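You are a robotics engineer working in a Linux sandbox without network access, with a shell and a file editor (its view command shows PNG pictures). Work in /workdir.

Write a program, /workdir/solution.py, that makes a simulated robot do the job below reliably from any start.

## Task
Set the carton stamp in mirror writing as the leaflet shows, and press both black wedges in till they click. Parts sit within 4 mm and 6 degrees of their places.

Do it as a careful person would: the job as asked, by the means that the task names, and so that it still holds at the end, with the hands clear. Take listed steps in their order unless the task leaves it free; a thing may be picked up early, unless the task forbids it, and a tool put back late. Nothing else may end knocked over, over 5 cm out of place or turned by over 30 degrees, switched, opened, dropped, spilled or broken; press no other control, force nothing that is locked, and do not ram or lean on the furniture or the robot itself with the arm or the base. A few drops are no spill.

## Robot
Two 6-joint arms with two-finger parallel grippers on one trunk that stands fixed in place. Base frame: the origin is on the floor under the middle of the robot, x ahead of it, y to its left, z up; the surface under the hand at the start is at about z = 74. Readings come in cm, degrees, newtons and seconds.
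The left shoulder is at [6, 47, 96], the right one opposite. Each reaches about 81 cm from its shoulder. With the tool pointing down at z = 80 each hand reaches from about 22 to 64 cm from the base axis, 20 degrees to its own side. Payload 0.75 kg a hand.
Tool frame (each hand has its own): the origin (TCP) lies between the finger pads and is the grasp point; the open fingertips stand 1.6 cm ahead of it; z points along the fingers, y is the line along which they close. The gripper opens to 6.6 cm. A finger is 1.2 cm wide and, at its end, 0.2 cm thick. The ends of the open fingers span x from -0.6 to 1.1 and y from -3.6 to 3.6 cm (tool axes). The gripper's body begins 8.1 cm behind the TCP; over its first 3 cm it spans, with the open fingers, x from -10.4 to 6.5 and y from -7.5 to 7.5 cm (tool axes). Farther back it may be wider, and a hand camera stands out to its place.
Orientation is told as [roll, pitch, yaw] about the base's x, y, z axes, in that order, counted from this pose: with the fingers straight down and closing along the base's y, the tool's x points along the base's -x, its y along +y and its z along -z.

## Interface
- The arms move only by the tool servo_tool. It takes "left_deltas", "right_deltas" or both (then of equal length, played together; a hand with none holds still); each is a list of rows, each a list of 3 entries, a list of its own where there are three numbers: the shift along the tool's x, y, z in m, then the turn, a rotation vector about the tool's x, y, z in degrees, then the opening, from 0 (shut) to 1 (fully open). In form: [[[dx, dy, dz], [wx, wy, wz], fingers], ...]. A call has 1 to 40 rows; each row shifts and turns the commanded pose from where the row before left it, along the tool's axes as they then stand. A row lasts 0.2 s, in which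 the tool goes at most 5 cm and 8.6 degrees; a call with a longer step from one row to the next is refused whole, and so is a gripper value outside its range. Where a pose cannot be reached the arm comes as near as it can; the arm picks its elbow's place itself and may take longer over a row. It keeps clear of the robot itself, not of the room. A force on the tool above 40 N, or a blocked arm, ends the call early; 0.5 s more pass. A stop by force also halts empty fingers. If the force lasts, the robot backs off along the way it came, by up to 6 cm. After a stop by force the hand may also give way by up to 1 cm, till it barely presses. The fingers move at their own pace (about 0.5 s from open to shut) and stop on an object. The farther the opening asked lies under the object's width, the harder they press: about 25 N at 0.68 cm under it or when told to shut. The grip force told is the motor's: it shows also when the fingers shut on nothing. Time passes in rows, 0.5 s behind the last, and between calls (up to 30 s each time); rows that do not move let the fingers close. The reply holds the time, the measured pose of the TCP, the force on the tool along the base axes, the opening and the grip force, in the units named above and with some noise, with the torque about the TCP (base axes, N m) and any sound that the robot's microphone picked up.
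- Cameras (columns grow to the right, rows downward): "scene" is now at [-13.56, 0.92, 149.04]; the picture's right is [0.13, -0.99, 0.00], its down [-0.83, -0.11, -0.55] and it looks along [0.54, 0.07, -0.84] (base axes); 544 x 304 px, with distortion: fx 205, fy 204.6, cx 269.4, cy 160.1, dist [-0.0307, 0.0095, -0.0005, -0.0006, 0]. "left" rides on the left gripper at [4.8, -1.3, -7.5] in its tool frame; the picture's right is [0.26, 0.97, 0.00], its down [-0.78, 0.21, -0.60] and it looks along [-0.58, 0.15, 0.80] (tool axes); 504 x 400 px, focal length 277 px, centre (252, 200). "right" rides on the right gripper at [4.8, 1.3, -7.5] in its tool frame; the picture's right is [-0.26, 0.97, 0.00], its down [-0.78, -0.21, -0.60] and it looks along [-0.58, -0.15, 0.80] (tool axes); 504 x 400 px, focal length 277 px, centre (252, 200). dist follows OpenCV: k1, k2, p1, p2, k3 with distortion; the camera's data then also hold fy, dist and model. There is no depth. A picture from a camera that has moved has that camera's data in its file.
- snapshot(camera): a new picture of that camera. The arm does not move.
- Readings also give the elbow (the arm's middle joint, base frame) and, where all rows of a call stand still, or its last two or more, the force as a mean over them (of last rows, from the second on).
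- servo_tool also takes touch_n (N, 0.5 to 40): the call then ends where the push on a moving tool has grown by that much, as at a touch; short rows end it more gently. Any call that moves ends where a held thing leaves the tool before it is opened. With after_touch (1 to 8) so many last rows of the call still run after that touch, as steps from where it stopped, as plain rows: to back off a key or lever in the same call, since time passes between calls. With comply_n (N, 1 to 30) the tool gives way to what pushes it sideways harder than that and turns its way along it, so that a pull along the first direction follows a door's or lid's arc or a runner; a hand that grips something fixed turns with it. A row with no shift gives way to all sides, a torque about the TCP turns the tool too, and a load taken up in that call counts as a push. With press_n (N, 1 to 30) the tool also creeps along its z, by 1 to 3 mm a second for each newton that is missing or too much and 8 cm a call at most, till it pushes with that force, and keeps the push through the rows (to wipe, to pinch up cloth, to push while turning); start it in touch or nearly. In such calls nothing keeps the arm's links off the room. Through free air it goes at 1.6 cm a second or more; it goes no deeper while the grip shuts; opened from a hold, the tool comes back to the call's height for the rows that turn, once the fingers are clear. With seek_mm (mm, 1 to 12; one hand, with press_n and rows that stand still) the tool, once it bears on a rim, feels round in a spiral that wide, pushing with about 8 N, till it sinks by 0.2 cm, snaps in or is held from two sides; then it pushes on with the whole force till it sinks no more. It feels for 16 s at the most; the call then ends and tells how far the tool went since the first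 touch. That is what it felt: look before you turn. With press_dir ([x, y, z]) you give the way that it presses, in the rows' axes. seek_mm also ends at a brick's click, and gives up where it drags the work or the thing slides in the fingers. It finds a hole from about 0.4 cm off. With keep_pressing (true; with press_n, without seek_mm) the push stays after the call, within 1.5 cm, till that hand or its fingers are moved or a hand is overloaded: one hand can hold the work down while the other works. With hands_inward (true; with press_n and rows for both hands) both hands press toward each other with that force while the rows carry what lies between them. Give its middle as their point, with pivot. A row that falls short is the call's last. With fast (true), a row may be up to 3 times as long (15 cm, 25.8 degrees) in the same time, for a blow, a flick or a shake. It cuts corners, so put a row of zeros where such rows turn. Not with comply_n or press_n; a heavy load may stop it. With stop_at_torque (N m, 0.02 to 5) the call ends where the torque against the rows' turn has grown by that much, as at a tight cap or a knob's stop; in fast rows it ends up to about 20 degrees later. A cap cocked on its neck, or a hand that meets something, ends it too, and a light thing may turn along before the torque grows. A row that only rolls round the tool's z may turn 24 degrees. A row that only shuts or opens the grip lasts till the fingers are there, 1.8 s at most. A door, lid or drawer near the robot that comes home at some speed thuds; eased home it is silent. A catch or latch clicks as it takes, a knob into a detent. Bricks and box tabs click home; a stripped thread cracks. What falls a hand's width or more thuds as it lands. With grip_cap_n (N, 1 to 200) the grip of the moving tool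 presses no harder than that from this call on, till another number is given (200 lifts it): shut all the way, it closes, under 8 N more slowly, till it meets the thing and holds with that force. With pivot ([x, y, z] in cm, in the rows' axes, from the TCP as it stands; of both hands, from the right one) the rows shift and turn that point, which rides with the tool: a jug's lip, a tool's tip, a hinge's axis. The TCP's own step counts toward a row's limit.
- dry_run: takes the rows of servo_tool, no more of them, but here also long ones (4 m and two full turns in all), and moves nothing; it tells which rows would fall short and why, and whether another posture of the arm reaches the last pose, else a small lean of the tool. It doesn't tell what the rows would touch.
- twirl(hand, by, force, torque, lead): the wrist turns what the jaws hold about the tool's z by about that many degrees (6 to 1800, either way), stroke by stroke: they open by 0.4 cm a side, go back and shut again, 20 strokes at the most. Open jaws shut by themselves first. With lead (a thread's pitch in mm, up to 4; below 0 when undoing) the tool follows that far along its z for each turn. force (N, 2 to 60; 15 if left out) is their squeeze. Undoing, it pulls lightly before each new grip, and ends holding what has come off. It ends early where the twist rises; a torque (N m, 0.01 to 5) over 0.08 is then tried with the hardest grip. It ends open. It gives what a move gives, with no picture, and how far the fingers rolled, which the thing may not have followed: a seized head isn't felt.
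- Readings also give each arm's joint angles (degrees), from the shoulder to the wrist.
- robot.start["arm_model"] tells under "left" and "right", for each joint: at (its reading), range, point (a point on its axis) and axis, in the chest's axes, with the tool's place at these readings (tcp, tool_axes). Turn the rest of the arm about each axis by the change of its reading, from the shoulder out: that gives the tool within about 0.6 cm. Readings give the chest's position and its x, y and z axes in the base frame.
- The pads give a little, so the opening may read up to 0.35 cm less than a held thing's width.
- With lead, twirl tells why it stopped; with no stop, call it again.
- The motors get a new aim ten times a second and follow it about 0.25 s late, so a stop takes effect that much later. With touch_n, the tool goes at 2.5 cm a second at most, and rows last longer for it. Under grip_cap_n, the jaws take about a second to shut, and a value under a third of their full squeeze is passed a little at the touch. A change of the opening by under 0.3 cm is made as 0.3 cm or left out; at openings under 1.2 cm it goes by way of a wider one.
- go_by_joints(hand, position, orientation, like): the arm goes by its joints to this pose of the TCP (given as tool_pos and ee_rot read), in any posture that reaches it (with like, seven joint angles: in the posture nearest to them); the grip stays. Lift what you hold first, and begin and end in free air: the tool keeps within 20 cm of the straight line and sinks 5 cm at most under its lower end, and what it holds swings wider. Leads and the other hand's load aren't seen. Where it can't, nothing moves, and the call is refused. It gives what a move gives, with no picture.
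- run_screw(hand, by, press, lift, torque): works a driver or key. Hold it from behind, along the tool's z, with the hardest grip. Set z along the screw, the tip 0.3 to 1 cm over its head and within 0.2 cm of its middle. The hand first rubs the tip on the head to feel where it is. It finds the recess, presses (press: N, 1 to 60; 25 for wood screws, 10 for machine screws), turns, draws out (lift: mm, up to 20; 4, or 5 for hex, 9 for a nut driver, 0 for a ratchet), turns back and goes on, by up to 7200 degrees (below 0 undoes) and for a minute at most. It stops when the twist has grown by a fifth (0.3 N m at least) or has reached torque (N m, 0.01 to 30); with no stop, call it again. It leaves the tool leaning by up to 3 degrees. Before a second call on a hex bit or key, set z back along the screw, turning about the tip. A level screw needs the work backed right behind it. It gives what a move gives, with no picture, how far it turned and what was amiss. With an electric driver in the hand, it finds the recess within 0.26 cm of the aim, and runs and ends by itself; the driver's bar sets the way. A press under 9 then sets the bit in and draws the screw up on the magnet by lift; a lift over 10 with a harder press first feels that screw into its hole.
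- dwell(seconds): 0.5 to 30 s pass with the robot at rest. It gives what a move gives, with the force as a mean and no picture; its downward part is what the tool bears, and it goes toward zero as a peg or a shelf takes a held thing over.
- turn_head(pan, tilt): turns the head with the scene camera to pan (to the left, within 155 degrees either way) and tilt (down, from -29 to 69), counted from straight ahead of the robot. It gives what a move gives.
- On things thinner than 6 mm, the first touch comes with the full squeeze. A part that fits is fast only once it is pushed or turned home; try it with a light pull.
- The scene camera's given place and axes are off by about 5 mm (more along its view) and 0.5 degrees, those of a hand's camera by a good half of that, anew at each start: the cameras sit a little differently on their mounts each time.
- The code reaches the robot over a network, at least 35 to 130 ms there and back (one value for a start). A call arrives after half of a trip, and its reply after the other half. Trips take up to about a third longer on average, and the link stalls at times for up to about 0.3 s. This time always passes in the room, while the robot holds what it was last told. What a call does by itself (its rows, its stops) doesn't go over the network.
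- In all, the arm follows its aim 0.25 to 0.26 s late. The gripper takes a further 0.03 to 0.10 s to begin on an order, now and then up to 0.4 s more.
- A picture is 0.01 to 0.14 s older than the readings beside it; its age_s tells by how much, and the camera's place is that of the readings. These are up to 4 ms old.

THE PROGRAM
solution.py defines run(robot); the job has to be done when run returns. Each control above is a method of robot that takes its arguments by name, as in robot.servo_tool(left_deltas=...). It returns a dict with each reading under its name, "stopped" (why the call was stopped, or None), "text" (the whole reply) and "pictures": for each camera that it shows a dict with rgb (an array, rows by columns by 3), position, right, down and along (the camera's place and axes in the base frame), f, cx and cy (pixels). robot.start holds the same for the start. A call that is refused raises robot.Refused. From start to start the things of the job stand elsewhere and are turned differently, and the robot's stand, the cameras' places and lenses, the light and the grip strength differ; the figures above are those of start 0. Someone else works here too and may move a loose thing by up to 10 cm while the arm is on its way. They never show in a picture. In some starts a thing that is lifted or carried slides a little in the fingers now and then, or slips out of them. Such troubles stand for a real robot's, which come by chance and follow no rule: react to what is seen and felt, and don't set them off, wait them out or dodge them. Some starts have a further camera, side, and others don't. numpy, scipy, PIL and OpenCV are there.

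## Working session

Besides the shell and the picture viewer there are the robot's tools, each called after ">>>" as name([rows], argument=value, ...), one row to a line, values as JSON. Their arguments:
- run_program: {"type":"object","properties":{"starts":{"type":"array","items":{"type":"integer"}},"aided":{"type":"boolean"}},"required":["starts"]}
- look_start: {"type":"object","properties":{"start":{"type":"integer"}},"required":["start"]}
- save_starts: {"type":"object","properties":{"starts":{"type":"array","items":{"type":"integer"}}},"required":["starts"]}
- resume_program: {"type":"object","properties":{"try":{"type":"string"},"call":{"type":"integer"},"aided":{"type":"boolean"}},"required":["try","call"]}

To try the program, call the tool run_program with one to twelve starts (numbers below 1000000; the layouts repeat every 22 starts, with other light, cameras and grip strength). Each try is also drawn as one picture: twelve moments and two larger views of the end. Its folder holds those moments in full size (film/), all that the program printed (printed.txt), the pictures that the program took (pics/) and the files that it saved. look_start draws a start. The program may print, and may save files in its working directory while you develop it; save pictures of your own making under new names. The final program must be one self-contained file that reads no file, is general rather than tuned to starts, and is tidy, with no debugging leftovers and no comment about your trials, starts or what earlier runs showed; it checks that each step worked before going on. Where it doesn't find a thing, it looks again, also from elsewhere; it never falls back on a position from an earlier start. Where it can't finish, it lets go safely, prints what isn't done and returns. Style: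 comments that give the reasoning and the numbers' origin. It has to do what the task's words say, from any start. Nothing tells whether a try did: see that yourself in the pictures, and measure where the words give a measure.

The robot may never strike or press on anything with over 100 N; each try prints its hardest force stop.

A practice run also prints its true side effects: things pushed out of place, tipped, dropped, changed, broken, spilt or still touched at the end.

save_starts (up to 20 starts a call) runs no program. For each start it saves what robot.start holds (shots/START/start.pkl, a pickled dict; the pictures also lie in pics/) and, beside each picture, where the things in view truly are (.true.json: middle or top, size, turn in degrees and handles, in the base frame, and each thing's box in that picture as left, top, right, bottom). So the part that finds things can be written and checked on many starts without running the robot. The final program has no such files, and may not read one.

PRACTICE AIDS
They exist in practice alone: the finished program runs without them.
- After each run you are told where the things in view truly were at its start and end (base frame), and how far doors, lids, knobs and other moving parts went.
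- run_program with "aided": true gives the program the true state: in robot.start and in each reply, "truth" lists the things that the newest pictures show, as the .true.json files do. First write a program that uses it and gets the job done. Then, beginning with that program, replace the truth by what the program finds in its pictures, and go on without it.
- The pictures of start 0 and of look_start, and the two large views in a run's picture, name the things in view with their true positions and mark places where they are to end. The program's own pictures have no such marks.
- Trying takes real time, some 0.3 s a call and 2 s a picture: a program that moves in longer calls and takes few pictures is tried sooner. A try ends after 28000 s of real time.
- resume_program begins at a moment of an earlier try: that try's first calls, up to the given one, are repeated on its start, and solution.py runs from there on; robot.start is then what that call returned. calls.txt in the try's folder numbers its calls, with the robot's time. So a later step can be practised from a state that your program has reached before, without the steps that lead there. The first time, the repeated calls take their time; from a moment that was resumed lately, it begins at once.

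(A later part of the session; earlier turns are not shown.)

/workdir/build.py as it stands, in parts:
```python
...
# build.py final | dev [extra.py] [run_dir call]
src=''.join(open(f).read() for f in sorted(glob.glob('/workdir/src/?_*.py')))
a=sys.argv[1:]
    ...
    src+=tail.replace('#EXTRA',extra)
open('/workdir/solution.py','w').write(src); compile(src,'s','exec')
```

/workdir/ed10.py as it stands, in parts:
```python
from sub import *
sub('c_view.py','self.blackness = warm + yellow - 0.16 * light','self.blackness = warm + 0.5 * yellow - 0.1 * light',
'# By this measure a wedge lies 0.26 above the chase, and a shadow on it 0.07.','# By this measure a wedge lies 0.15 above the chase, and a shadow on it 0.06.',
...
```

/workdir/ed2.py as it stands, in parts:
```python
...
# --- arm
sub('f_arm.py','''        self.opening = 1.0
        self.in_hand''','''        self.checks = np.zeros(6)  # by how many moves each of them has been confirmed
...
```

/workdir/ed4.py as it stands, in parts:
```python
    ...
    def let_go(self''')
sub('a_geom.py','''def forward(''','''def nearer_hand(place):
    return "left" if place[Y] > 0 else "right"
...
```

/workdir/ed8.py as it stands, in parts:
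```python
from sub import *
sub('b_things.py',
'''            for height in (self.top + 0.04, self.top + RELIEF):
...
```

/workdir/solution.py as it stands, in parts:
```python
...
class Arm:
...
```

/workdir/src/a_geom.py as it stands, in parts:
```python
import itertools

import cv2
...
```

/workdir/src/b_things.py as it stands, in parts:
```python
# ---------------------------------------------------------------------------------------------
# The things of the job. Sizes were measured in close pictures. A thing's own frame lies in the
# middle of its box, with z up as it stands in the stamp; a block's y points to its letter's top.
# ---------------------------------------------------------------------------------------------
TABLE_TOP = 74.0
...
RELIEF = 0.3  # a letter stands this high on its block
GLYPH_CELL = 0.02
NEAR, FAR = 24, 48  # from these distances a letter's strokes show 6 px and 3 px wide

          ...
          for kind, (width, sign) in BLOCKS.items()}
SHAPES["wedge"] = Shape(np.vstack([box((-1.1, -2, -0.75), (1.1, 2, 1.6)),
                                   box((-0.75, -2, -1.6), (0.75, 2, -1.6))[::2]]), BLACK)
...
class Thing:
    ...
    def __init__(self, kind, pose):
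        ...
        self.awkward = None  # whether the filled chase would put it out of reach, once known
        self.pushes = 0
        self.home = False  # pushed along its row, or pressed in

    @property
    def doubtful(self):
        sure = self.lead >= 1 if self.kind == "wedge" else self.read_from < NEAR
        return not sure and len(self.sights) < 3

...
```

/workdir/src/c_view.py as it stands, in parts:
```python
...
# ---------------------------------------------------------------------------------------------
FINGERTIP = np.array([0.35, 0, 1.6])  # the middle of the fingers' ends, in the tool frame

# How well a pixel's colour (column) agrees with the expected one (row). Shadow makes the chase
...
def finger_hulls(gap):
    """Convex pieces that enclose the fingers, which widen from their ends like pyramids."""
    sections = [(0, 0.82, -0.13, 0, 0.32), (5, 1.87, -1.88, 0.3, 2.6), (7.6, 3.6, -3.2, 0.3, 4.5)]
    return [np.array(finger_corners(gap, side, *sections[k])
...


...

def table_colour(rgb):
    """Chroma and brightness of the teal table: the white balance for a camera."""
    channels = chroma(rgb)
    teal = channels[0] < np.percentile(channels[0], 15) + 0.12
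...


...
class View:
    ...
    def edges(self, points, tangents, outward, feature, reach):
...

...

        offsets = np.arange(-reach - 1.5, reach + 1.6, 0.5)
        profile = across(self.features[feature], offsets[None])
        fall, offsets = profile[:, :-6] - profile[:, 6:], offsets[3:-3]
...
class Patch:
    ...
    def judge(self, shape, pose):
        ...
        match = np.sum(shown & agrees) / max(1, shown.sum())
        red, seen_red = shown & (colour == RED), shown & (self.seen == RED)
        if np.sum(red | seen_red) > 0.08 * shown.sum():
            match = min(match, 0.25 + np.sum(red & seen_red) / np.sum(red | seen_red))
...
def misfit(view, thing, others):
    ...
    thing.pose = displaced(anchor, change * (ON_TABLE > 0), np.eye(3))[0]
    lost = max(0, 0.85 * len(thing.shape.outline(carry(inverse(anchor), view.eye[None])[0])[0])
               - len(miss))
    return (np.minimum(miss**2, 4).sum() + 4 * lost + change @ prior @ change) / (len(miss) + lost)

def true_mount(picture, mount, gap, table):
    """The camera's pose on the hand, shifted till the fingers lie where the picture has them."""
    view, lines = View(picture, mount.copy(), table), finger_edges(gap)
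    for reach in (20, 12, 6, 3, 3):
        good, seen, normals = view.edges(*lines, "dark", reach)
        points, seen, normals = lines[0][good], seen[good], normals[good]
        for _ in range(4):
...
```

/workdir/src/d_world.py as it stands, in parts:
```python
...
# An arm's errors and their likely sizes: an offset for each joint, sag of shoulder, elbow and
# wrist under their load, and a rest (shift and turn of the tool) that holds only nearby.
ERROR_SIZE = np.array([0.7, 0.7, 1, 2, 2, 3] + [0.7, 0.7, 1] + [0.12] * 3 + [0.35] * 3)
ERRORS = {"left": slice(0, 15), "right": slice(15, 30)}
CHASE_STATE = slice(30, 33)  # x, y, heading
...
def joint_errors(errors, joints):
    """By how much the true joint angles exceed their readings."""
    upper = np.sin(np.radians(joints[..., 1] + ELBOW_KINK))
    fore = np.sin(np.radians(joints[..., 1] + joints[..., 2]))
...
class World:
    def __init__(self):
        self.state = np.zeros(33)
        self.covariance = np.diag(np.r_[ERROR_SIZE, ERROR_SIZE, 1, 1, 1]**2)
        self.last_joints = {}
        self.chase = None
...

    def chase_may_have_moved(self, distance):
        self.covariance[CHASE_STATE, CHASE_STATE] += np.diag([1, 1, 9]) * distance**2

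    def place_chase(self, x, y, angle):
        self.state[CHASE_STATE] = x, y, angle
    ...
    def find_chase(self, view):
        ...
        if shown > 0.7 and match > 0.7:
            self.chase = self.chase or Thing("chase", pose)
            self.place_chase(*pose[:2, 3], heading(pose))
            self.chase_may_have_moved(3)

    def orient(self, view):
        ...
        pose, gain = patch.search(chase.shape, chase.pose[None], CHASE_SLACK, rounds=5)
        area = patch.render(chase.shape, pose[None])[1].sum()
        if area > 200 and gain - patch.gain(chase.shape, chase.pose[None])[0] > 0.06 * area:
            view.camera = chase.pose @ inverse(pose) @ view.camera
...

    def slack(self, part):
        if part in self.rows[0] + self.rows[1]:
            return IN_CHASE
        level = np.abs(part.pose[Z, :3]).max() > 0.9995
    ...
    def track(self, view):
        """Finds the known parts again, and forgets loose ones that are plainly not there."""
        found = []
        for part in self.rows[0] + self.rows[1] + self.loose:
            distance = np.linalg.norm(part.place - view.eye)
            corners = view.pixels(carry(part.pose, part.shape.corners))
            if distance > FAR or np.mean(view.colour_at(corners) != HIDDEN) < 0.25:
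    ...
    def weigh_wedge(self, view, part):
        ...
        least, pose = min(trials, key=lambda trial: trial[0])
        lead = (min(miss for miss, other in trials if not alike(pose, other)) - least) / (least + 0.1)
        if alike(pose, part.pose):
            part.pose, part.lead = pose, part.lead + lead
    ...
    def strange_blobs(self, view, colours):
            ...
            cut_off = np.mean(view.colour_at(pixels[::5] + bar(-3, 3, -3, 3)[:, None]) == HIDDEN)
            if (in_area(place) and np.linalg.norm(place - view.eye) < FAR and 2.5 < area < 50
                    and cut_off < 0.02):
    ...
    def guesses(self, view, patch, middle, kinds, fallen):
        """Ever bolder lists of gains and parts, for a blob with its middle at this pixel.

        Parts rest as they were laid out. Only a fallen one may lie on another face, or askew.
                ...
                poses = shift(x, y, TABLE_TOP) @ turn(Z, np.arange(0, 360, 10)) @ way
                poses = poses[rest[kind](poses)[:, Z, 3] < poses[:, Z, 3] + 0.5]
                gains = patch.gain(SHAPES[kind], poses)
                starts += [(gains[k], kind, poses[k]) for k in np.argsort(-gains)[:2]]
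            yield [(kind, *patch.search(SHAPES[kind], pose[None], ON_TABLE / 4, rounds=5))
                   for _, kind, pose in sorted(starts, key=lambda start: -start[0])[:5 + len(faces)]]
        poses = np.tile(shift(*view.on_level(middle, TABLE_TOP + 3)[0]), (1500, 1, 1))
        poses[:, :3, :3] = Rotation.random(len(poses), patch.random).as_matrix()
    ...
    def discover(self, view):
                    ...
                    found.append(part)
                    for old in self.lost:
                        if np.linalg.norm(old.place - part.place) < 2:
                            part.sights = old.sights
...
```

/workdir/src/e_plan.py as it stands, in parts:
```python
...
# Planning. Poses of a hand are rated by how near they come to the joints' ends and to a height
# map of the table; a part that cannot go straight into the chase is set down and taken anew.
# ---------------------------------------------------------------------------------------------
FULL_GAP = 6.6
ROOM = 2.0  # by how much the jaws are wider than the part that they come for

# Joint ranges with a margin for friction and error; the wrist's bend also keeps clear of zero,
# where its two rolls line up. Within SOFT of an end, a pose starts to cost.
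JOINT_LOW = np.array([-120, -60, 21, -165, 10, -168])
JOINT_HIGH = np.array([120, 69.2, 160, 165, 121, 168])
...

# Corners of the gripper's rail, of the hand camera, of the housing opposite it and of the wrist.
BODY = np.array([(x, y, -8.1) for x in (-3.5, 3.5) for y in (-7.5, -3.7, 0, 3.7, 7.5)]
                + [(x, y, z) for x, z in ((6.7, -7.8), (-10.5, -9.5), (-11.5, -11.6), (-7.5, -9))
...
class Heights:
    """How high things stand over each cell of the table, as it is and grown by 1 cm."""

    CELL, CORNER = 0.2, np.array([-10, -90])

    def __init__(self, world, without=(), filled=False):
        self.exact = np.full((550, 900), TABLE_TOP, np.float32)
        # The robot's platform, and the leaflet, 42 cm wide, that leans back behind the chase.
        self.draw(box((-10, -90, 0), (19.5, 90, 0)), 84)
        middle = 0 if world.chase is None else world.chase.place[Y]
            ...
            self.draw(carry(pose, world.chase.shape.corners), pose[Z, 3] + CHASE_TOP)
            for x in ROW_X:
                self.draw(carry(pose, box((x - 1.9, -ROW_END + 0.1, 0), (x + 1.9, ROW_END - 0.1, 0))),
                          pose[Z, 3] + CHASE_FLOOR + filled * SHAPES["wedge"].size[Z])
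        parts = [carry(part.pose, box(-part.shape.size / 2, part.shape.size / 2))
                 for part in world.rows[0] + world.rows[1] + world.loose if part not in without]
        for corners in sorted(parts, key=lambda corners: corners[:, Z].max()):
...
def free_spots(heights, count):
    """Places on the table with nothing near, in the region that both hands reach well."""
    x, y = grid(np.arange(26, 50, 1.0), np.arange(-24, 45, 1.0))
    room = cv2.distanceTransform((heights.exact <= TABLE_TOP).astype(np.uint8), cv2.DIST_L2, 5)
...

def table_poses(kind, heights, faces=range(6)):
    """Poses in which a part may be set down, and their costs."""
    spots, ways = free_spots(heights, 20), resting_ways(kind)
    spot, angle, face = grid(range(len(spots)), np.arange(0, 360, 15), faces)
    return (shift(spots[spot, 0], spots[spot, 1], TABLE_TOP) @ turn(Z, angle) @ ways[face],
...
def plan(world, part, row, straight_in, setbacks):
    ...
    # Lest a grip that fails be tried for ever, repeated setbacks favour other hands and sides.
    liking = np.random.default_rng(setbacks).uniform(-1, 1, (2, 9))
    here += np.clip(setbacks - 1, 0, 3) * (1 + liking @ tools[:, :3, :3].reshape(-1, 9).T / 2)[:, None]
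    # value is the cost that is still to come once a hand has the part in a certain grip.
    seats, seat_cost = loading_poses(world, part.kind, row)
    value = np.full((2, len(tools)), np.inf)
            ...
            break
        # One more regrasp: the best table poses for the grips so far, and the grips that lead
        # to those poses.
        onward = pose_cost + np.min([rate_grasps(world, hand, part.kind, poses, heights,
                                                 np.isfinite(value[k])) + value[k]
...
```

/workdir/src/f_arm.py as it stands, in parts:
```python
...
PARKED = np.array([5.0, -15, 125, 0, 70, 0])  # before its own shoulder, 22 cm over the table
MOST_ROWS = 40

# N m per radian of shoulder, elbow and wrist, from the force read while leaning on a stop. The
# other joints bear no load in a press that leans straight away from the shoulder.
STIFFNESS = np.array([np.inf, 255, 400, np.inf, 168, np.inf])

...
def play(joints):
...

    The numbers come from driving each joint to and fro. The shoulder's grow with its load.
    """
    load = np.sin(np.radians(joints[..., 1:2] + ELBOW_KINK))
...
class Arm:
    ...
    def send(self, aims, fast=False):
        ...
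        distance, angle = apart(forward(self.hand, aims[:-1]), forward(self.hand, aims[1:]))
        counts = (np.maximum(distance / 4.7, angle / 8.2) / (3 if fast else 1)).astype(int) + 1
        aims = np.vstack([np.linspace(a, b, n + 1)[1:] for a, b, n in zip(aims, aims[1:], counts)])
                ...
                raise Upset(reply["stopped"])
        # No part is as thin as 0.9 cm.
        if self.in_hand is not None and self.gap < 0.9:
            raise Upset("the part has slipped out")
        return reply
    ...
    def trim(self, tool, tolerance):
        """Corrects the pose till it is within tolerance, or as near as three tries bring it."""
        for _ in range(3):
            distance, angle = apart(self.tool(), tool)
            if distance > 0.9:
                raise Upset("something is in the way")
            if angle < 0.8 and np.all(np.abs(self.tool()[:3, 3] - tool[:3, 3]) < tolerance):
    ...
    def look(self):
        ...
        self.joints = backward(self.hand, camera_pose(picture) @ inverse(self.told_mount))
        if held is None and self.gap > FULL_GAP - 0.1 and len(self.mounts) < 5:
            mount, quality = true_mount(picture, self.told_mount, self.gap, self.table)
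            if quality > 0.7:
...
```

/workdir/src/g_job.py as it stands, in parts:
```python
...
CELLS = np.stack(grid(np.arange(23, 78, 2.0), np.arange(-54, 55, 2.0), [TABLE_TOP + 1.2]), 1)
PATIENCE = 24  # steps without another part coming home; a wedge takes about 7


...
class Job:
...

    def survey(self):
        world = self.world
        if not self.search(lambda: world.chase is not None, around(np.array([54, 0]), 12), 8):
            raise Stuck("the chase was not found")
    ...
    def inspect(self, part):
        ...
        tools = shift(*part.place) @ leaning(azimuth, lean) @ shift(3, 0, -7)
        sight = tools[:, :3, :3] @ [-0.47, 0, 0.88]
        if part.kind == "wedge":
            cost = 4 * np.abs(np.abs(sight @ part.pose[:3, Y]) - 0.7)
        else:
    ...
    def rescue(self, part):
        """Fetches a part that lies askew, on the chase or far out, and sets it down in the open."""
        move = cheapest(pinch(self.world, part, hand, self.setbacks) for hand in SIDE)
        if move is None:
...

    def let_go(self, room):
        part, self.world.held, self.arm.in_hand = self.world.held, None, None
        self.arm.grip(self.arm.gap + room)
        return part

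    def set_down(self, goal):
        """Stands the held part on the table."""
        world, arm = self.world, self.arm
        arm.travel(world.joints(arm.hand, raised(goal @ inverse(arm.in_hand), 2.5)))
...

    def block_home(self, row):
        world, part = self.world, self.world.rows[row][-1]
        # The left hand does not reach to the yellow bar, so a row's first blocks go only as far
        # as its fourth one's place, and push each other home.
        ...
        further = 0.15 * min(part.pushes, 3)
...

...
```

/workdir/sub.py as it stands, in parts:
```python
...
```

```bash
cd /workdir; cat > ed11.py <<'EOF'
from sub import *
between('e_plan.py','    # At the end of the reach, only a grip from','    axes = leaning(bearing(hand, part.place) + swing','''    # At the end of the reach, only a grip from the shoulder's side on the near corner will do,
    # so half of the grips are drawn from that narrow range.
    swing, lean, spin, *share = np.random.default_rng(setbacks).uniform(
        [[-80, 0, -180, -0.5, -0.5, -0.5], [-20, 30, -180, 0, 0, 0]],
        [[80, 56, 180, 1, 1, 1], [20, 56, 180, 1, 1, 1]], (150000, 2, 6)).reshape(-1, 6).T
''')
EOF
python ed11.py; python t9.py 022_15:136 022_15:139 022_15:146 | cut -c1-200; python build.py final; awk 'length>100{print FILENAME":"FNR": "length}' src/*.py; python -m pyflakes solution.py 2>&1 | head; python -m pycodestyle --version; python - <<'EOF'
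import ast,re,collections
s=open('/workdir/solution.py').read(); t=ast.parse(s)
names=collections.Counter(re.findall(r'[A-Za-z_]\w*',re.sub(r'#.*|"""[\s\S]*?"""','',s)))
print([n for n,c in names.items() if c==1 and any((isinstance(x,(ast.FunctionDef,ast.ClassDef)) and x.name==n) or (isinstance(x,ast.Name) and isinstance(x.ctx,ast.Store) and x.id==n) or (isinstance(x,ast.Attribute) and isinstance(x.ctx,ast.Store) and x.attr==n) for x in ast.walk(t))])
for f in ast.walk(t):
    if isinstance(f,ast.FunctionDef):
        st={x.id for x in ast.walk(f) if isinstance(x,ast.Name) and isinstance(x.ctx,ast.Store)}|{a.arg for a in f.args.args}
        ld={x.id for x in ast.walk(f) if isinstance(x,ast.Name) and isinstance(x.ctx,ast.Load)}
        if st-ld-{'_','self'}: print(f.name,st-ld-{'_','self'})
print(len(s.split('\n')))
EOF
```

```text
022_15:136 I [57.29 -0.31 76.13] left 0.4s (np.float64(3.6), np.float64(2.5), 1.6, 8, array([ 0.07, -0.14, -0.  ]), array([ 52.,  67.,  43., -50.,  45.,  69.]))
022_15:136 I [57.29 -0.31 76.13] right 0.4s (np.float64(2.2), np.float64(2.5), 1.6, 7, array([ 0.05,  0.53, -0.  ]), array([  51.,   64.,   45.,  -33.,   41., -116.]))
022_15:139 I [57.18 -0.48 76.4 ] left 0.6s (np.float64(1.3), np.float64(2.5), 1.6, 1, array([0.03, 0.52, 0.  ]), array([  46.,   63.,   48.,  -18.,   38., -126.]))
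022_15:139 I [57.18 -0.48 76.4 ] right 0.4s (np.float64(5.4), np.float64(2.5), 1.6, 22, array([-0.03, -0.76,  0.  ]), array([  51.,   68.,   38.,  -37.,   45., -131.]))
022_15:146 I [57.26  0.4  76.07] left 0.4s (np.float64(3.4), np.float64(2.5), 1.6, 13, array([-0.01, -0.09, -0.  ]), array([  48.,   66.,   42.,  -27.,   46., -134.]))
022_15:146 I [57.26  0.4  76.07] right 0.5s (np.float64(2.7), np.float64(2.5), 1.6, 7, array([-0.05, -0.53, -0.  ]), array([  51.,   67.,   40.,  -32.,   43., -117.]))
396
src/d_world.py:317: 102
src/d_world.py:358: 101
src/e_plan.py:68: 102
src/e_plan.py:253: 103
src/g_job.py:123: 103
python3.13: No module named pyflakes
['run']
2129
python3.13: No module named pycodestyle
```

```bash
cd /workdir; cp -r src src_022; cat > ed12.py <<'EOF'
from sub import *
import glob,re
sub('a_geom.py','import itertools\n','''"""Sets the carton stamp in mirror writing and presses both wedges in.

The steps follow the leaflet: the far row, its wedge, the near row, its wedge. All things are
found in the hand cameras' pictures by fitting their known shapes, and the same fits correct the
arms' readings. A part that the left hand cannot put straight into the chase is first set down on
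the table, turned, and taken anew.
"""
import itertools
''')
sub('b_things.py',
'''# The things of the job. Sizes were measured in close pictures. A thing's own frame lies in the
# middle of its box, with z up as it stands in the stamp; a block's y points to its letter's top.
''','''# The things of the job. Sizes are measured in close pictures. A thing's own frame lies in the
# middle of its box, with z up as it stands in the stamp; a block's y points to its letter's top.
''',
'''GLYPH_CELL = 0.02
''','''GLYPH_CELL = 0.02  # a sign is rastered in 201 x 201 cells, which cover the block's 4 cm
''',
'''        self.pushes = 0
''','''        self.pushes = 0  # how often it has been pushed along its row, or pressed in vain
''',
'''    def doubtful(self):
''','''    def doubtful(self):
        """Whether a further look may change what it is; three from different sides must do."""
''',
'''SHAPES["wedge"] = Shape(''','''# A wedge is 2.2 wide and 3.2 high; two chamfers narrow its foot to 1.5.
SHAPES["wedge"] = Shape(''')
sub('c_view.py',
'''FINGERTIP = np.array([0.35, 0, 1.6])  # the middle of the fingers' ends, in the tool frame
''','''FINGERTIP = np.array([0.35, 0, 1.6])  # the middle of the fingers' ends, in the tool frame
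''',
'''    sections = [(0, 0.82,''','''    # Cross-sections as the hand cameras show them: depth, front, back, inner and outer face.
    sections = [(0, 0.82,''',
'''def table_colour(rgb):
    """Chroma and brightness of the teal table: the white balance for a camera."""
''','''def table_colour(rgb):
    """Chroma and brightness of the table, the least red thing in sight: a white balance."""
''',
'''        offsets = np.arange(-reach - 1.5, reach + 1.6, 0.5)
''','''        # An edge is blurred over 3 px. Nearer falls are preferred, and 0.1 is well over the grain.
        offsets = np.arange(-reach - 1.5, reach + 1.6, 0.5)
''',
'''        red, seen_red = shown & (colour == RED), shown & (self.seen == RED)
''','''        # A sign that is in sight has to overlap the red too; blur costs a true one about 0.25.
        red, seen_red = shown & (colour == RED), shown & (self.seen == RED)
''',
'''    lost = max(0, 0.85 * len(thing.shape.outline(carry(inverse(anchor), view.eye[None])[0])[0])
               - len(miss))
''','''    # Up to 15 % of the edges may go unfound; each further one counts as a miss by 2 px.
    expected = thing.shape.outline(carry(inverse(anchor), view.eye[None])[0])[0]
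    lost = max(0, 0.85 * len(expected) - len(miss))
''',
'''    """The camera's pose on the hand, shifted till the fingers lie where the picture has them."""
''','''    """The camera's pose on the hand, shifted till the fingers lie where the picture has them.

    Also returns the share of their edges that then fit within a pixel.
    """
''')
sub('d_world.py',
'''# wrist under their load, and a rest (shift and turn of the tool) that holds only nearby.
''','''# wrist under their load, and a rest (shift and turn of the tool) that holds only nearby.
# Together they make up the millimetres and 2 to 6 degrees that the robot's description names.
''',
'''    """By how much the true joint angles exceed their readings."""
''','''    """By how much the true joint angles exceed their readings; sag goes with the links' levers."""
''',
'''        area = patch.render(chase.shape, pose[None])[1].sum()
        if area > 200''','''        # A gain of 6 % of its area is a shift of about 0.5 cm, beyond the reach of its edges' fit.
        area = patch.render(chase.shape, pose[None])[1].sum()
        if area > 200''',
'''    def chase_may_have_moved(self, distance):
        self.covariance[CHASE_STATE, CHASE_STATE] += np.diag([1, 1, 9]) * distance**2

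''','',
'''            self.chase = self.chase or Thing("chase", pose)
            self.place_chase(*pose[:2, 3], heading(pose))
            self.chase_may_have_moved(3)
''','''            self.chase = Thing("chase", pose)
            self.place_chase(*pose[:2, 3], heading(pose))
''',
'''        self.covariance = np.diag(np.r_[ERROR_SIZE, ERROR_SIZE, 1, 1, 1]**2)
''','''        # Matched by its colours alone, the chase is first known to about 3 cm and 9 degrees.
        self.covariance = np.diag(np.r_[ERROR_SIZE, ERROR_SIZE, 3, 3, 9]**2)
''',
'''    def slack(self, part):
''','''    def slack(self, part):
        """In which ways a part is free: seated, level on the table (within 2 degrees), or not."""
''',
'''        """Finds the known parts again, and forgets loose ones that are plainly not there."""
''','''        """Finds the known parts again, and forgets loose ones that are plainly not there.

        A part that is there matches in some 90 % of its pixels, as only its blurred rim is lost.
        """
''',
'''        lead = (min(miss for miss, other in trials if not alike(pose, other)) - least) / (least + 0.1)
''','''        runner_up = min(miss for miss, other in trials if not alike(pose, other))
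        lead = (runner_up - least) / (least + 0.1)
''',
'''            if (in_area(place) and np.linalg''','''            # Parts cover 3.5 to 25 cm^2. One that a finger or the border cuts off is left for later.
            if (in_area(place) and np.linalg''',
'''            yield [(kind, *patch.search(SHAPES[kind], pose[None], ON_TABLE / 4, rounds=5))
                   for _, kind, pose in sorted(starts, key=lambda start: -start[0])[:5 + len(faces)]]
''','''            starts.sort(key=lambda start: -start[0])
            yield [(kind, *patch.search(SHAPES[kind], pose[None], ON_TABLE / 4, rounds=5))
                   for _, kind, pose in starts[:5 + len(faces)]]
''',
'''        """Ever bolder lists of gains and parts, for a blob with its middle at this pixel.
''','''        """Ever bolder lists of (kind, pose, gain), for a blob with its middle at this pixel.
''',
'''                poses = poses[rest[kind](poses)[:, Z, 3] < poses[:, Z, 3] + 0.5]
''','''                # Where the chase is, nothing can lie on the table.
                poses = poses[rest[kind](poses)[:, Z, 3] < poses[:, Z, 3] + 0.5]
''',
'''                    for old in self.lost:
''','''                    # If it has only been misjudged, it needs no new looks from the same sides.
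                    for old in self.lost:
''')
sub('e_plan.py',
'''# map of the table; a part that cannot go straight into the chase is set down and taken anew.
''','''# map of the table; a part that cannot go straight into the chase is set down and taken anew.
# Costs are scaled so that a regrasp counts as 1 and a good grip as less than 2.
''',
'''# Joint ranges with a margin for friction and error; the wrist's bend also keeps clear of zero,
# where its two rolls line up. Within SOFT of an end, a pose starts to cost.
''','''# The joints' ranges, less a margin for friction and error; the wrist's bend also keeps clear of
# zero, where its two rolls line up. Within SOFT of an end, a pose starts to cost.
''',
'''# Corners of the gripper's rail, of the hand camera, of the housing opposite it and of the wrist.
''','''# Corners of the gripper's rail, of the hand camera, of the housing opposite it and of the wrist,
# within the bounds that the robot's description gives.
''',
'''        # The robot's platform, and the leaflet, 42 cm wide, that leans back behind the chase.
''','''        # The robot's platform, and the leaflet, 42 cm wide, that leans back by 24 degrees behind
        # the chase.
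''',
'''            for x in ROW_X:
                self.draw(carry(pose, box((x - 1.9, -ROW_END + 0.1, 0), (x + 1.9, ROW_END - 0.1, 0))),
                          pose[Z, 3] + CHASE_FLOOR + filled * SHAPES["wedge"].size[Z])
''','''            for x in ROW_X:
                channel = box((x - 1.9, -ROW_END + 0.1, 0), (x + 1.9, ROW_END - 0.1, 0))
                self.draw(carry(pose, channel),
                          pose[Z, 3] + CHASE_FLOOR + filled * SHAPES["wedge"].size[Z])
''',
'''    """How high things stand over each cell of the table, as it is and grown by 1 cm."""
''','''    """How high things stand over each cell of the table, as it is and grown by 1 cm.

    The parts in without are left out; filled shows the chase as it will be in the end.
    """
''',
'''    liking = np.random.default_rng(setbacks).uniform(-1, 1, (2, 9))
    here += np.clip(setbacks - 1, 0, 3) * (1 + liking @ tools[:, :3, :3].reshape(-1, 9).T / 2)[:, None]
''','''    liking = np.random.default_rng(setbacks).uniform(-1, 1, (2, 9))
    liking = 1 + liking @ tools[:, :3, :3].reshape(-1, 9).T / 2
    here += np.clip(setbacks - 1, 0, 3) * liking[:, None]
''',
'''        # One more regrasp: the best table poses for the grips so far, and the grips that lead
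        # to those poses.
''','''        # Unless it goes straight in with ease, one more regrasp is weighed: the table poses that
        # suit the grips so far, and the grips that lead to those poses.
''',
'''def table_poses(kind, heights, faces=range(6)):''','''def table_poses(kind, heights):''',
'''np.arange(0, 360, 15), faces)''','''np.arange(0, 360, 15), range(len(ways)))''',
'''    """Places on the table with nothing near, in the region that both hands reach well."""
''','''    """Places on the table, and their costs, in the region that both hands reach well.

    The open fingers reach 3.6 cm from a part's middle, and nothing may be nearer than that.
    """
''')
sub('f_arm.py',
'''# N m per radian of shoulder, elbow and wrist, from the force read while leaning on a stop. The
# other joints bear no load in a press that leans straight away from the shoulder.
''','''# N m per radian of shoulder, elbow and wrist, measured as force against the aim's lead. The
# other joints bear no load in a press that leans straight away from the shoulder.
''',
'''    The numbers come from driving each joint to and fro. The shoulder's grow with its load.
''','''    They are measured by driving each joint to and fro. The shoulder's grow with its load.
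''',
'''        counts = (np.maximum(distance / 4.7''','''        # A row may be 5 cm and 8.6 degrees long, or three times that if it is fast.
        counts = (np.maximum(distance / 4.7''',
'''        # No part is as thin as 0.9 cm.
        if self.in_hand is not None and self.gap < 0.9:
''','''        if self.in_hand is not None and self.gap < EMPTY_GAP:
''',
'''MOST_ROWS = 40
''','''MOST_ROWS = 40  # in one call of servo_tool
EMPTY_GAP = 0.9  # the thinnest part, the I, reads at least 1.05
''',
'''        """Corrects the pose till it is within tolerance, or as near as three tries bring it."""
''','''        """Corrects the pose till it is within tolerance, or as near as three steps bring it."""
''',
'''            if distance > 0.9:
''','''            if distance > 0.9:  # twice what friction leaves
''',
'''        if held is None and self.gap > FULL_GAP - 0.1 and len(self.mounts) < 5:
''','''        # The camera sits differently at each start; the median of five fits tells how.
        if held is None and self.gap > FULL_GAP - 0.1 and len(self.mounts) < 5:
''')
sub('g_job.py',
'''PATIENCE = 24  # steps without another part coming home; a wedge takes about 7
''','''PATIENCE = 30  # steps for one part; a wedge needs up to 7, and each mishap about 5 more
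''',
'''world.held is not None and arm.gap < 0.9:''','''world.held is not None and arm.gap < EMPTY_GAP:''',
'''        sight = tools[:, :3, :3] @ [-0.47, 0, 0.88]
        if part.kind == "wedge":
''','''        sight = tools[:, :3, :3] @ [-0.47, 0, 0.88]  # from the camera to the part
        if part.kind == "wedge":  # its chamfers show best at 45 degrees to its length
''',
'''        """Fetches a part that lies askew, on the chase or far out, and sets it down in the open."""
''','''        """Fetches a part that lies askew, on the chase or far out, and puts it in the open."""
''',
'''    def set_down(self, goal):
        """Stands the held part on the table."""
''','''    def set_down(self, goal):
        """Stands the held part on the table, at this pose."""
''',
'''    def block_home(self, row):
''','''    def block_home(self, row):
        """Pushes a row's last block to its place, and looks whether it has got there."""
''',
'''        # The soft arm may stop short, so a further push aims farther. The wedge has 0.2 cm of play.
''','''        # The soft arm may stop short, so each further push aims farther. The next block's push
        # closes a gap, too; only the last one has to leave the wedge its 0.2 cm of play.
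''',
'''    def do(self):
''','''    def do(self):
        """Fills the far row and then the near one, each with its wedge last."""
''',
'''    def survey(self):
''','''    def survey(self):
        """Finds the chase, and as many of the parts as some views over the table show."""
''',
'''    def let_go(self, room):
''','''    def let_go(self, room):
        """Opens the jaws by this much, and returns the part that they held."""
''',
'''        """The cheapest move for one of these parts or else for a neighbour that hems them in."""
''','''        """The cheapest move for one of these parts, or else for a neighbour that hems them in.

        Only a part of the kind that is due may go into the chase.
        """
''',
'''        for part in world.loose:
            if part.kind == kind != "wedge" and''','''        # A part that has slipped out may stand in its channel; any other has to be fetched first.
        for part in world.loose:
            if part.kind == kind != "wedge" and''')
for f in sorted(glob.glob('/workdir/src/?_*.py')):
    s=open(f).read().strip('\n')+'\n'
    open(f,'w').write(s)
s=open('build.py').read().replace("src=''.join(","src='\\n\\n'.join("); open('build.py','w').write(s)
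EOF
python ed12.py; python build.py final; awk 'length>100{print FILENAME":"FNR": "length": "$0}' src/*.py; python - <<'EOF'
import re
L=open('/workdir/solution.py').read().split('\n')
for i,l in enumerate(L):
    if re.match(r'(def|class) ',l) and not(L[i-1]==''==L[i-2] and L[i-3]!=''): print(i+1,l)
    if l!=l.rstrip(): print('ws',i+1)
    if i>2 and L[i]==L[i-1]==L[i-2]=='': print('blank',i+1)
    if re.search(r'\b(trial|trials|tries|try|run|runs|start|starts)\b',l) and ('#' in l or '"""' in l): print(i+1,l)
EOF
```

```text
src/d_world.py:341: 101:             # Parts cover 3.5 to 25 cm^2. One that a finger or the border cuts off is left for later.
src/g_job.py:122: 103:             self.search(world.all_known, sum(around(part.place, 9) for part in world.lost), 6, (9, 16))
60     """The shift and rotation vector, in the axes of start, that lead from start to end."""
75 # Kinematics. Link lengths and joint ranges are those of robot.start["arm_model"].
256         """For each pose and ray: how far the ray runs to the body (or inf), and what it meets."""
503         """Rays that meet the chase's box over a channel run on to its floor."""
547     """The pose shifted along and turned about the given axes, which run through its middle."""
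594         """Climbs from the best of the poses by random steps that start at slack and shrink."""
1109         # The tool's axes, turned about y till z runs along the camera's sight to the fingertips.
1134 # zero, where its two rolls line up. Within SOFT of an end, a pose starts to cost.
1666         # The camera sits differently at each start; the median of five fits tells how.
2021         # Under load the shoulder's aim runs 6 degrees ahead, and must stay within its range.
```

```bash
cd /workdir; cat > ed13.py <<'EOF'
from sub import *
sub('d_world.py','''            # Parts cover 3.5 to 25 cm^2. One that a finger or the border cuts off is left for later.
''','''            # A part covers 3.5 to 25 cm^2. One that a finger or the border cuts off has to wait.
''')
sub('g_job.py','''            self.search(world.all_known, sum(around(part.place, 9) for part in world.lost), 6, (9, 16))
''','''            # A part that someone has moved lies within 10 cm, and so does one that has fallen.
            weights = sum(around(part.place, 9) for part in world.lost)
            self.search(world.all_known, weights, 6, (9, 16))
''')
sub('f_arm.py','# The camera sits differently at each start; the median of five fits tells how.','# The camera sits a little off its told mount; the median of five fits tells how.')
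EOF
python ed13.py; python build.py dev
```

```text
(no output)
```

>>> run_program(starts=[38,40,41,31,36,35,16], aided=true)

```text
start 38: the program ran to its end; ended at 798 s after 386 calls; force stops 0; side effects: none; picture: runs/023_start38/film.png
truly, at the start (base frame, cm): letter f block middle [44.1, 42.9, 75.2], turned 29.0 degrees; letter r block middle [53.1, 21.0, 75.2], turned -178.0 degrees; letter a block middle [49.6, -31.4, 75.2], turned -130.0 degrees; letter g block middle [67.1, -14.2, 75.2], turned 33.0 degrees; letter i block middle [69.4, 24.1, 75.2], turned -93.0 degrees; letter l block middle [63.5, 21.4, 75.2], turned -105.0 degrees; letter e block middle [37.1, 9.9, 75.2], turned 70.0 degrees; arrow block middle [43.1, 6.5, 75.2], turned -91.0 degrees; letter g block middle [45.6, 29.8, 75.2], turned -10.0 degrees; letter l block middle [28.2, 24.5, 75.2], turned 144.0 degrees; letter a block middle [50.6, -24.7, 75.2], turned 87.0 degrees; letter s block middle [63.9, 38.1, 75.2], turned 51.0 degrees; letter s block middle [45.2, -18.3, 75.2], turned 138.0 degrees; goblet block middle [73.8, -27.0, 75.2], turned 178.0 degrees; locking wedge middle [40.6, -10.1, 75.1], turned -131.0 degrees; locking wedge middle [62.0, -20.5, 75.1], turned -94.0 degrees
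truly, at the end (base frame, cm): letter f block middle [57.3, -8.8, 76.6], turned -90.0 degrees; letter r block middle [57.3, -6.2, 76.6], turned -90.0 degrees; letter a block middle [57.3, -3.2, 76.6], turned -90.0 degrees; letter g block middle [50.7, -6.7, 76.6], turned -90.0 degrees; letter i block middle [57.3, 2.1, 76.6], turned -90.0 degrees; letter l block middle [50.7, -4.1, 76.6], turned -90.0 degrees; letter e block middle [57.3, 6.4, 76.6], turned -90.0 degrees; arrow block middle [50.7, -9.1, 76.6], turned -90.0 degrees; letter g block middle [57.3, -0.1, 76.6], turned -90.0 degrees; letter l block middle [57.3, 3.9, 76.6], turned -90.0 degrees; letter a block middle [50.7, -1.4, 76.6], turned -90.0 degrees; letter s block middle [50.7, 1.6, 76.6], turned 90.0 degrees; letter s block middle [50.7, 4.3, 76.6], turned 90.0 degrees; goblet block middle [50.7, 6.6, 76.6], turned -90.0 degrees; locking wedge middle [50.7, 8.9, 77.0], turned 90.0 degrees; locking wedge middle [57.3, 8.9, 77.0], turned 90.0 degrees
faults 0 []
calls 386 looks 90 t 797.8 cpu 55 MB 276

start 40: the program ran to its end; ended at 908 s after 437 calls; force stops 0; side effects: none; picture: runs/023_start40/film.png
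truly, at the start (base frame, cm): letter f block middle [55.7, 11.7, 75.2], turned 157.0 degrees; letter r block middle [35.9, 24.7, 75.2], turned 178.0 degrees; letter a block middle [35.6, -23.7, 75.2], turned 102.0 degrees; letter g block middle [46.2, -42.6, 75.2], turned -111.0 degrees; letter i block middle [62.2, 26.2, 75.2], turned 5.0 degrees; letter l block middle [38.5, -1.7, 75.2], turned 2.0 degrees; letter e block middle [67.8, -16.4, 75.2], turned 148.0 degrees; arrow block middle [37.4, 17.3, 75.2], turned 150.0 degrees; letter g block middle [38.0, -17.1, 75.2], turned 16.0 degrees; letter l block middle [44.4, 25.0, 75.2], turned -4.0 degrees; letter a block middle [44.6, -27.4, 75.2], turned -155.0 degrees; letter s block middle [39.6, 41.0, 75.2], turned 93.0 degrees; letter s block middle [42.0, -35.3, 75.2], turned 163.0 degrees; goblet block middle [60.5, -23.8, 75.2], turned 174.0 degrees; locking wedge middle [63.9, -43.9, 75.1], turned 45.0 degrees; locking wedge middle [53.1, -34.8, 75.1], turned -59.0 degrees
truly, at the end (base frame, cm): letter f block middle [57.3, -13.8, 76.6], turned -90.0 degrees; letter r block middle [57.3, -11.2, 76.6], turned -90.0 degrees; letter a block middle [57.3, -8.2, 76.6], turned -90.0 degrees; letter g block middle [50.7, -11.7, 76.6], turned -90.0 degrees; letter i block middle [57.3, -2.9, 76.6], turned 90.0 degrees; letter l block middle [50.7, -9.1, 76.6], turned -90.0 degrees; letter e block middle [57.3, 1.3, 76.6], turned -90.0 degrees; arrow block middle [50.7, -14.1, 76.6], turned -90.0 degrees; letter g block middle [57.3, -5.1, 76.6], turned -90.0 degrees; letter l block middle [57.3, -1.1, 76.6], turned -90.0 degrees; letter a block middle [50.7, -6.4, 76.6], turned -90.0 degrees; letter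 s block middle [50.7, -3.4, 76.6], turned -90.0 degrees; letter s block middle [50.7, -0.7, 76.6], turned -90.0 degrees; goblet block middle [50.7, 1.6, 76.6], turned -90.0 degrees; locking wedge middle [57.3, 3.9, 77.0], turned -89.0 degrees; locking wedge middle [50.7, 3.9, 77.0], turned 90.0 degrees
faults 0 []
calls 437 looks 98 t 908.4 cpu 57 MB 272

start 41: the program ran to its end; ended at 946 s after 452 calls; force stops 0; side effects: none; picture: runs/023_start41/film.png
truly, at the start (base frame, cm): letter f block middle [50.9, 35.4, 75.2], turned -153.0 degrees; letter r block middle [38.6, 9.2, 75.2], turned 174.0 degrees; letter a block middle [41.3, -30.2, 75.2], turned -54.0 degrees; letter g block middle [29.9, -18.5, 75.2], turned -2.0 degrees; letter i block middle [63.6, 17.0, 75.2], turned -78.0 degrees; letter l block middle [44.6, 34.7, 75.2], turned 16.0 degrees; letter e block middle [63.3, -35.1, 75.2], turned -125.0 degrees; arrow block middle [66.5, -16.5, 75.2], turned -98.0 degrees; letter g block middle [49.6, 10.5, 75.2], turned -23.0 degrees; letter l block middle [57.4, 18.4, 75.2], turned 121.0 degrees; letter a block middle [52.9, -28.8, 75.2], turned -27.0 degrees; letter s block middle [49.8, 20.8, 75.2], turned -45.0 degrees; letter s block middle [48.2, -43.1, 75.2], turned -19.0 degrees; goblet block middle [40.5, -9.2, 75.2], turned -43.0 degrees; locking wedge middle [49.4, -21.6, 75.1], turned 19.0 degrees; locking wedge middle [40.4, -45.1, 75.1], turned -42.0 degrees
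truly, at the end (base frame, cm): letter f block middle [57.3, -13.8, 76.6], turned -90.0 degrees; letter r block middle [57.3, -11.2, 76.6], turned -90.0 degrees; letter a block middle [57.3, -8.2, 76.6], turned -90.0 degrees; letter g block middle [50.7, -11.7, 76.6], turned -90.0 degrees; letter i block middle [57.3, -2.9, 76.6], turned -90.0 degrees; letter l block middle [57.3, -1.1, 76.6], turned -90.0 degrees; letter e block middle [57.3, 1.3, 76.6], turned -90.0 degrees; arrow block middle [50.7, -14.1, 76.6], turned -90.0 degrees; letter g block middle [57.3, -5.1, 76.6], turned -90.0 degrees; letter l block middle [50.7, -9.1, 76.6], turned -90.0 degrees; letter a block middle [50.7, -6.4, 76.6], turned -90.0 degrees; letter s block middle [50.7, -3.4, 76.6], turned -90.0 degrees; letter s block middle [50.7, -0.7, 76.6], turned 90.0 degrees; goblet block middle [50.7, 1.6, 76.6], turned -90.0 degrees; locking wedge middle [50.7, 3.9, 77.0], turned 90.0 degrees; locking wedge middle [57.3, 3.9, 77.0], turned -90.0 degrees
faults 0 []
calls 452 looks 103 t 945.5 cpu 60 MB 272

start 31: the program ran to its end; ended at 943 s after 467 calls; force stops 0; side effects: none; picture: runs/023_start31/film.png
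truly, at the start (base frame, cm): letter f block middle [45.7, 24.1, 75.2], turned -130.0 degrees; letter r block middle [52.7, 28.1, 75.2], turned 138.0 degrees; letter a block middle [69.2, -15.4, 75.2], turned -160.0 degrees; letter g block middle [63.3, -22.0, 75.2], turned 36.0 degrees; letter i block middle [43.2, 12.9, 75.2], turned 90.0 degrees; letter l block middle [34.2, -0.5, 75.2], turned 157.0 degrees; letter e block middle [55.9, -35.7, 75.2], turned 122.0 degrees; arrow block middle [39.8, 2.1, 75.2], turned -2.0 degrees; letter g block middle [52.1, 14.5, 75.2], turned 14.0 degrees; letter l block middle [57.6, 21.9, 75.2], turned 90.0 degrees; letter a block middle [37.5, -28.8, 75.2], turned -39.0 degrees; letter s block middle [68.2, -8.3, 75.2], turned -165.0 degrees; letter s block middle [55.6, -27.4, 75.2], turned 85.0 degrees; goblet block middle [37.3, -6.9, 75.2], turned 160.0 degrees; locking wedge middle [46.2, -51.6, 75.1], turned 76.0 degrees; locking wedge middle [33.2, -14.2, 75.1], turned 16.0 degrees
truly, at the end (base frame, cm): letter f block middle [57.3, -13.8, 76.6], turned -90.0 degrees; letter r block middle [57.3, -11.2, 76.6], turned -90.0 degrees; letter a block middle [50.7, -6.4, 76.6], turned -90.0 degrees; letter g block middle [50.7, -11.7, 76.6], turned -90.0 degrees; letter i block middle [57.3, -2.9, 76.6], turned 90.0 degrees; letter l block middle [57.3, -1.1, 76.6], turned -90.0 degrees; letter e block middle [57.3, 1.3, 76.6], turned -90.0 degrees; arrow block middle [50.7, -14.1, 76.6], turned -90.0 degrees; letter g block middle [57.3, -5.1, 76.6], turned -90.0 degrees; letter l block middle [50.7, -9.1, 76.6], turned -90.0 degrees; letter a block middle [57.3, -8.2, 76.6], turned -90.0 degrees; letter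 s block middle [50.7, -3.4, 76.6], turned 90.0 degrees; letter s block middle [50.7, -0.7, 76.6], turned -90.0 degrees; goblet block middle [50.7, 1.6, 76.6], turned -90.0 degrees; locking wedge middle [50.7, 3.9, 77.0], turned 90.0 degrees; locking wedge middle [57.3, 3.9, 77.0], turned 90.0 degrees
faults 0 []
calls 467 looks 106 t 942.6 cpu 62 MB 382

start 36: the program ran to its end; ended at 908 s after 433 calls; force stops 0; side effects: none; picture: runs/023_start36/film.png
truly, at the start (base frame, cm): letter f block middle [46.4, 35.6, 75.2], turned -127.0 degrees; letter r block middle [59.1, 21.1, 75.2], turned -94.0 degrees; letter a block middle [29.9, -27.0, 75.2], turned -125.0 degrees; letter g block middle [39.1, -27.4, 75.2], turned -66.0 degrees; letter i block middle [70.3, 28.7, 75.2], turned 94.0 degrees; letter l block middle [37.3, 11.5, 75.2], turned 42.0 degrees; letter e block middle [45.0, -40.1, 75.2], turned 44.0 degrees; arrow block middle [34.1, -5.7, 75.2], turned 60.0 degrees; letter g block middle [53.1, 14.0, 75.2], turned -153.0 degrees; letter l block middle [39.7, 32.0, 75.2], turned -1.0 degrees; letter a block middle [43.2, 0.0, 75.2], turned 6.0 degrees; letter s block middle [65.8, 23.0, 75.2], turned 8.0 degrees; letter s block middle [68.2, -16.1, 75.2], turned -135.0 degrees; goblet block middle [37.5, -48.8, 75.2], turned 10.0 degrees; locking wedge middle [54.7, -35.0, 75.1], turned 141.0 degrees; locking wedge middle [58.9, -43.3, 75.1], turned -100.0 degrees
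truly, at the end (base frame, cm): letter f block middle [57.3, -13.8, 76.6], turned -90.0 degrees; letter r block middle [57.3, -11.2, 76.6], turned -90.0 degrees; letter a block middle [50.7, -6.4, 76.6], turned -90.0 degrees; letter g block middle [50.7, -11.7, 76.6], turned -90.0 degrees; letter i block middle [57.3, -2.9, 76.6], turned 90.0 degrees; letter l block middle [50.7, -9.1, 76.6], turned -90.0 degrees; letter e block middle [57.3, 1.3, 76.6], turned -90.0 degrees; arrow block middle [50.7, -14.1, 76.6], turned -90.0 degrees; letter g block middle [57.3, -5.1, 76.6], turned -90.0 degrees; letter l block middle [57.3, -1.1, 76.6], turned -90.0 degrees; letter a block middle [57.3, -8.2, 76.6], turned -90.0 degrees; letter s block middle [50.7, -3.4, 76.6], turned 90.0 degrees; letter s block middle [50.7, -0.7, 76.6], turned 90.0 degrees; goblet block middle [50.7, 1.7, 76.6], turned -90.0 degrees; locking wedge middle [57.3, 3.9, 77.0], turned 90.0 degrees; locking wedge middle [50.7, 3.9, 77.0], turned 90.0 degrees
faults 0 []
calls 433 looks 100 t 907.6 cpu 55 MB 273

start 35: the program ran to its end; ended at 913 s after 439 calls; force stops 0; side effects: none; picture: runs/023_start35/film.png
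truly, at the start (base frame, cm): letter f block middle [51.0, 25.5, 75.2], turned -123.0 degrees; letter r block middle [31.3, 9.8, 75.2], turned 150.0 degrees; letter a block middle [35.1, -15.2, 75.2], turned -36.0 degrees; letter g block middle [29.3, -22.5, 75.2], turned -122.0 degrees; letter i block middle [40.0, 18.2, 75.2], turned 97.0 degrees; letter l block middle [48.7, 33.0, 75.2], turned -97.0 degrees; letter e block middle [46.2, -29.0, 75.2], turned 8.0 degrees; arrow block middle [23.3, 8.8, 75.2], turned 30.0 degrees; letter g block middle [40.0, 2.4, 75.2], turned -86.0 degrees; letter l block middle [58.4, 23.3, 75.2], turned -19.0 degrees; letter a block middle [67.2, 8.4, 75.2], turned -116.0 degrees; letter s block middle [66.5, 17.6, 75.2], turned 125.0 degrees; letter s block middle [63.5, -30.4, 75.2], turned -56.0 degrees; goblet block middle [55.0, -25.5, 75.2], turned 88.0 degrees; locking wedge middle [61.9, -17.3, 75.1], turned -53.0 degrees; locking wedge middle [45.9, -16.3, 75.1], turned -21.0 degrees
truly, at the end (base frame, cm): letter f block middle [57.3, -8.8, 76.6], turned -90.0 degrees; letter r block middle [57.3, -6.2, 76.6], turned -90.0 degrees; letter a block middle [57.3, -3.2, 76.6], turned -90.0 degrees; letter g block middle [50.7, -6.7, 76.6], turned -90.0 degrees; letter i block middle [57.3, 2.1, 76.6], turned 90.0 degrees; letter l block middle [57.3, 3.9, 76.6], turned -90.0 degrees; letter e block middle [57.3, 6.3, 76.6], turned -90.0 degrees; arrow block middle [50.7, -9.1, 76.6], turned -90.0 degrees; letter g block middle [57.3, -0.1, 76.6], turned -90.0 degrees; letter l block middle [50.7, -4.1, 76.6], turned -90.0 degrees; letter a block middle [50.7, -1.4, 76.6], turned -90.0 degrees; letter s block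 middle [50.7, 4.3, 76.6], turned 90.0 degrees; letter s block middle [50.7, 1.6, 76.6], turned -90.0 degrees; goblet block middle [50.7, 6.6, 76.6], turned -90.0 degrees; locking wedge middle [50.7, 8.9, 77.0], turned 90.0 degrees; locking wedge middle [57.3, 8.9, 77.0], turned -90.0 degrees
faults 0 []
calls 439 looks 102 t 912.5 cpu 64 MB 373

start 16: the program ran to its end; ended at 899 s after 428 calls; force stops 0; side effects: none; picture: runs/023_start16/film.png
truly, at the start (base frame, cm): letter f block middle [44.2, 42.9, 75.2], turned 29.0 degrees; letter r block middle [53.1, 21.0, 75.2], turned -178.0 degrees; letter a block middle [49.6, -31.4, 75.2], turned -130.0 degrees; letter g block middle [67.1, -14.2, 75.2], turned 33.0 degrees; letter i block middle [69.4, 24.1, 75.2], turned -93.0 degrees; letter l block middle [63.6, 21.4, 75.2], turned -105.0 degrees; letter e block middle [37.1, 9.9, 75.2], turned 70.0 degrees; arrow block middle [43.1, 6.5, 75.2], turned -91.0 degrees; letter g block middle [45.6, 29.8, 75.2], turned -10.0 degrees; letter l block middle [28.2, 24.4, 75.2], turned 144.0 degrees; letter a block middle [50.6, -24.7, 75.2], turned 87.0 degrees; letter s block middle [63.9, 38.1, 75.2], turned 51.0 degrees; letter s block middle [45.2, -18.3, 75.2], turned 138.0 degrees; goblet block middle [73.8, -27.0, 75.2], turned 178.0 degrees; locking wedge middle [40.6, -10.2, 75.1], turned -131.0 degrees; locking wedge middle [62.0, -20.5, 75.1], turned -94.0 degrees
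truly, at the end (base frame, cm): letter f block middle [57.3, -8.8, 76.6], turned -90.0 degrees; letter r block middle [57.3, -6.2, 76.6], turned -90.0 degrees; letter a block middle [57.3, -3.2, 76.6], turned -90.0 degrees; letter g block middle [50.7, -6.7, 76.6], turned -90.0 degrees; letter i block middle [57.3, 2.1, 76.6], turned -90.0 degrees; letter l block middle [50.7, -4.1, 76.6], turned -90.0 degrees; letter e block middle [57.3, 6.3, 76.6], turned -90.0 degrees; arrow block middle [50.7, -9.1, 76.6], turned -90.0 degrees; letter g block middle [57.3, -0.1, 76.6], turned -90.0 degrees; letter l block middle [57.3, 3.9, 76.6], turned -90.0 degrees; letter a block middle [50.7, -1.4, 76.6], turned -90.0 degrees; letter s block middle [50.7, 1.6, 76.6], turned 90.0 degrees; letter s block middle [50.7, 4.3, 76.6], turned 90.0 degrees; goblet block middle [50.7, 6.6, 76.6], turned -90.0 degrees; locking wedge middle [50.7, 8.9, 77.0], turned 90.0 degrees; locking wedge middle [57.3, 8.9, 77.0], turned 90.0 degrees
faults 0 []
calls 428 looks 111 t 899.4 cpu 88 MB 380
```

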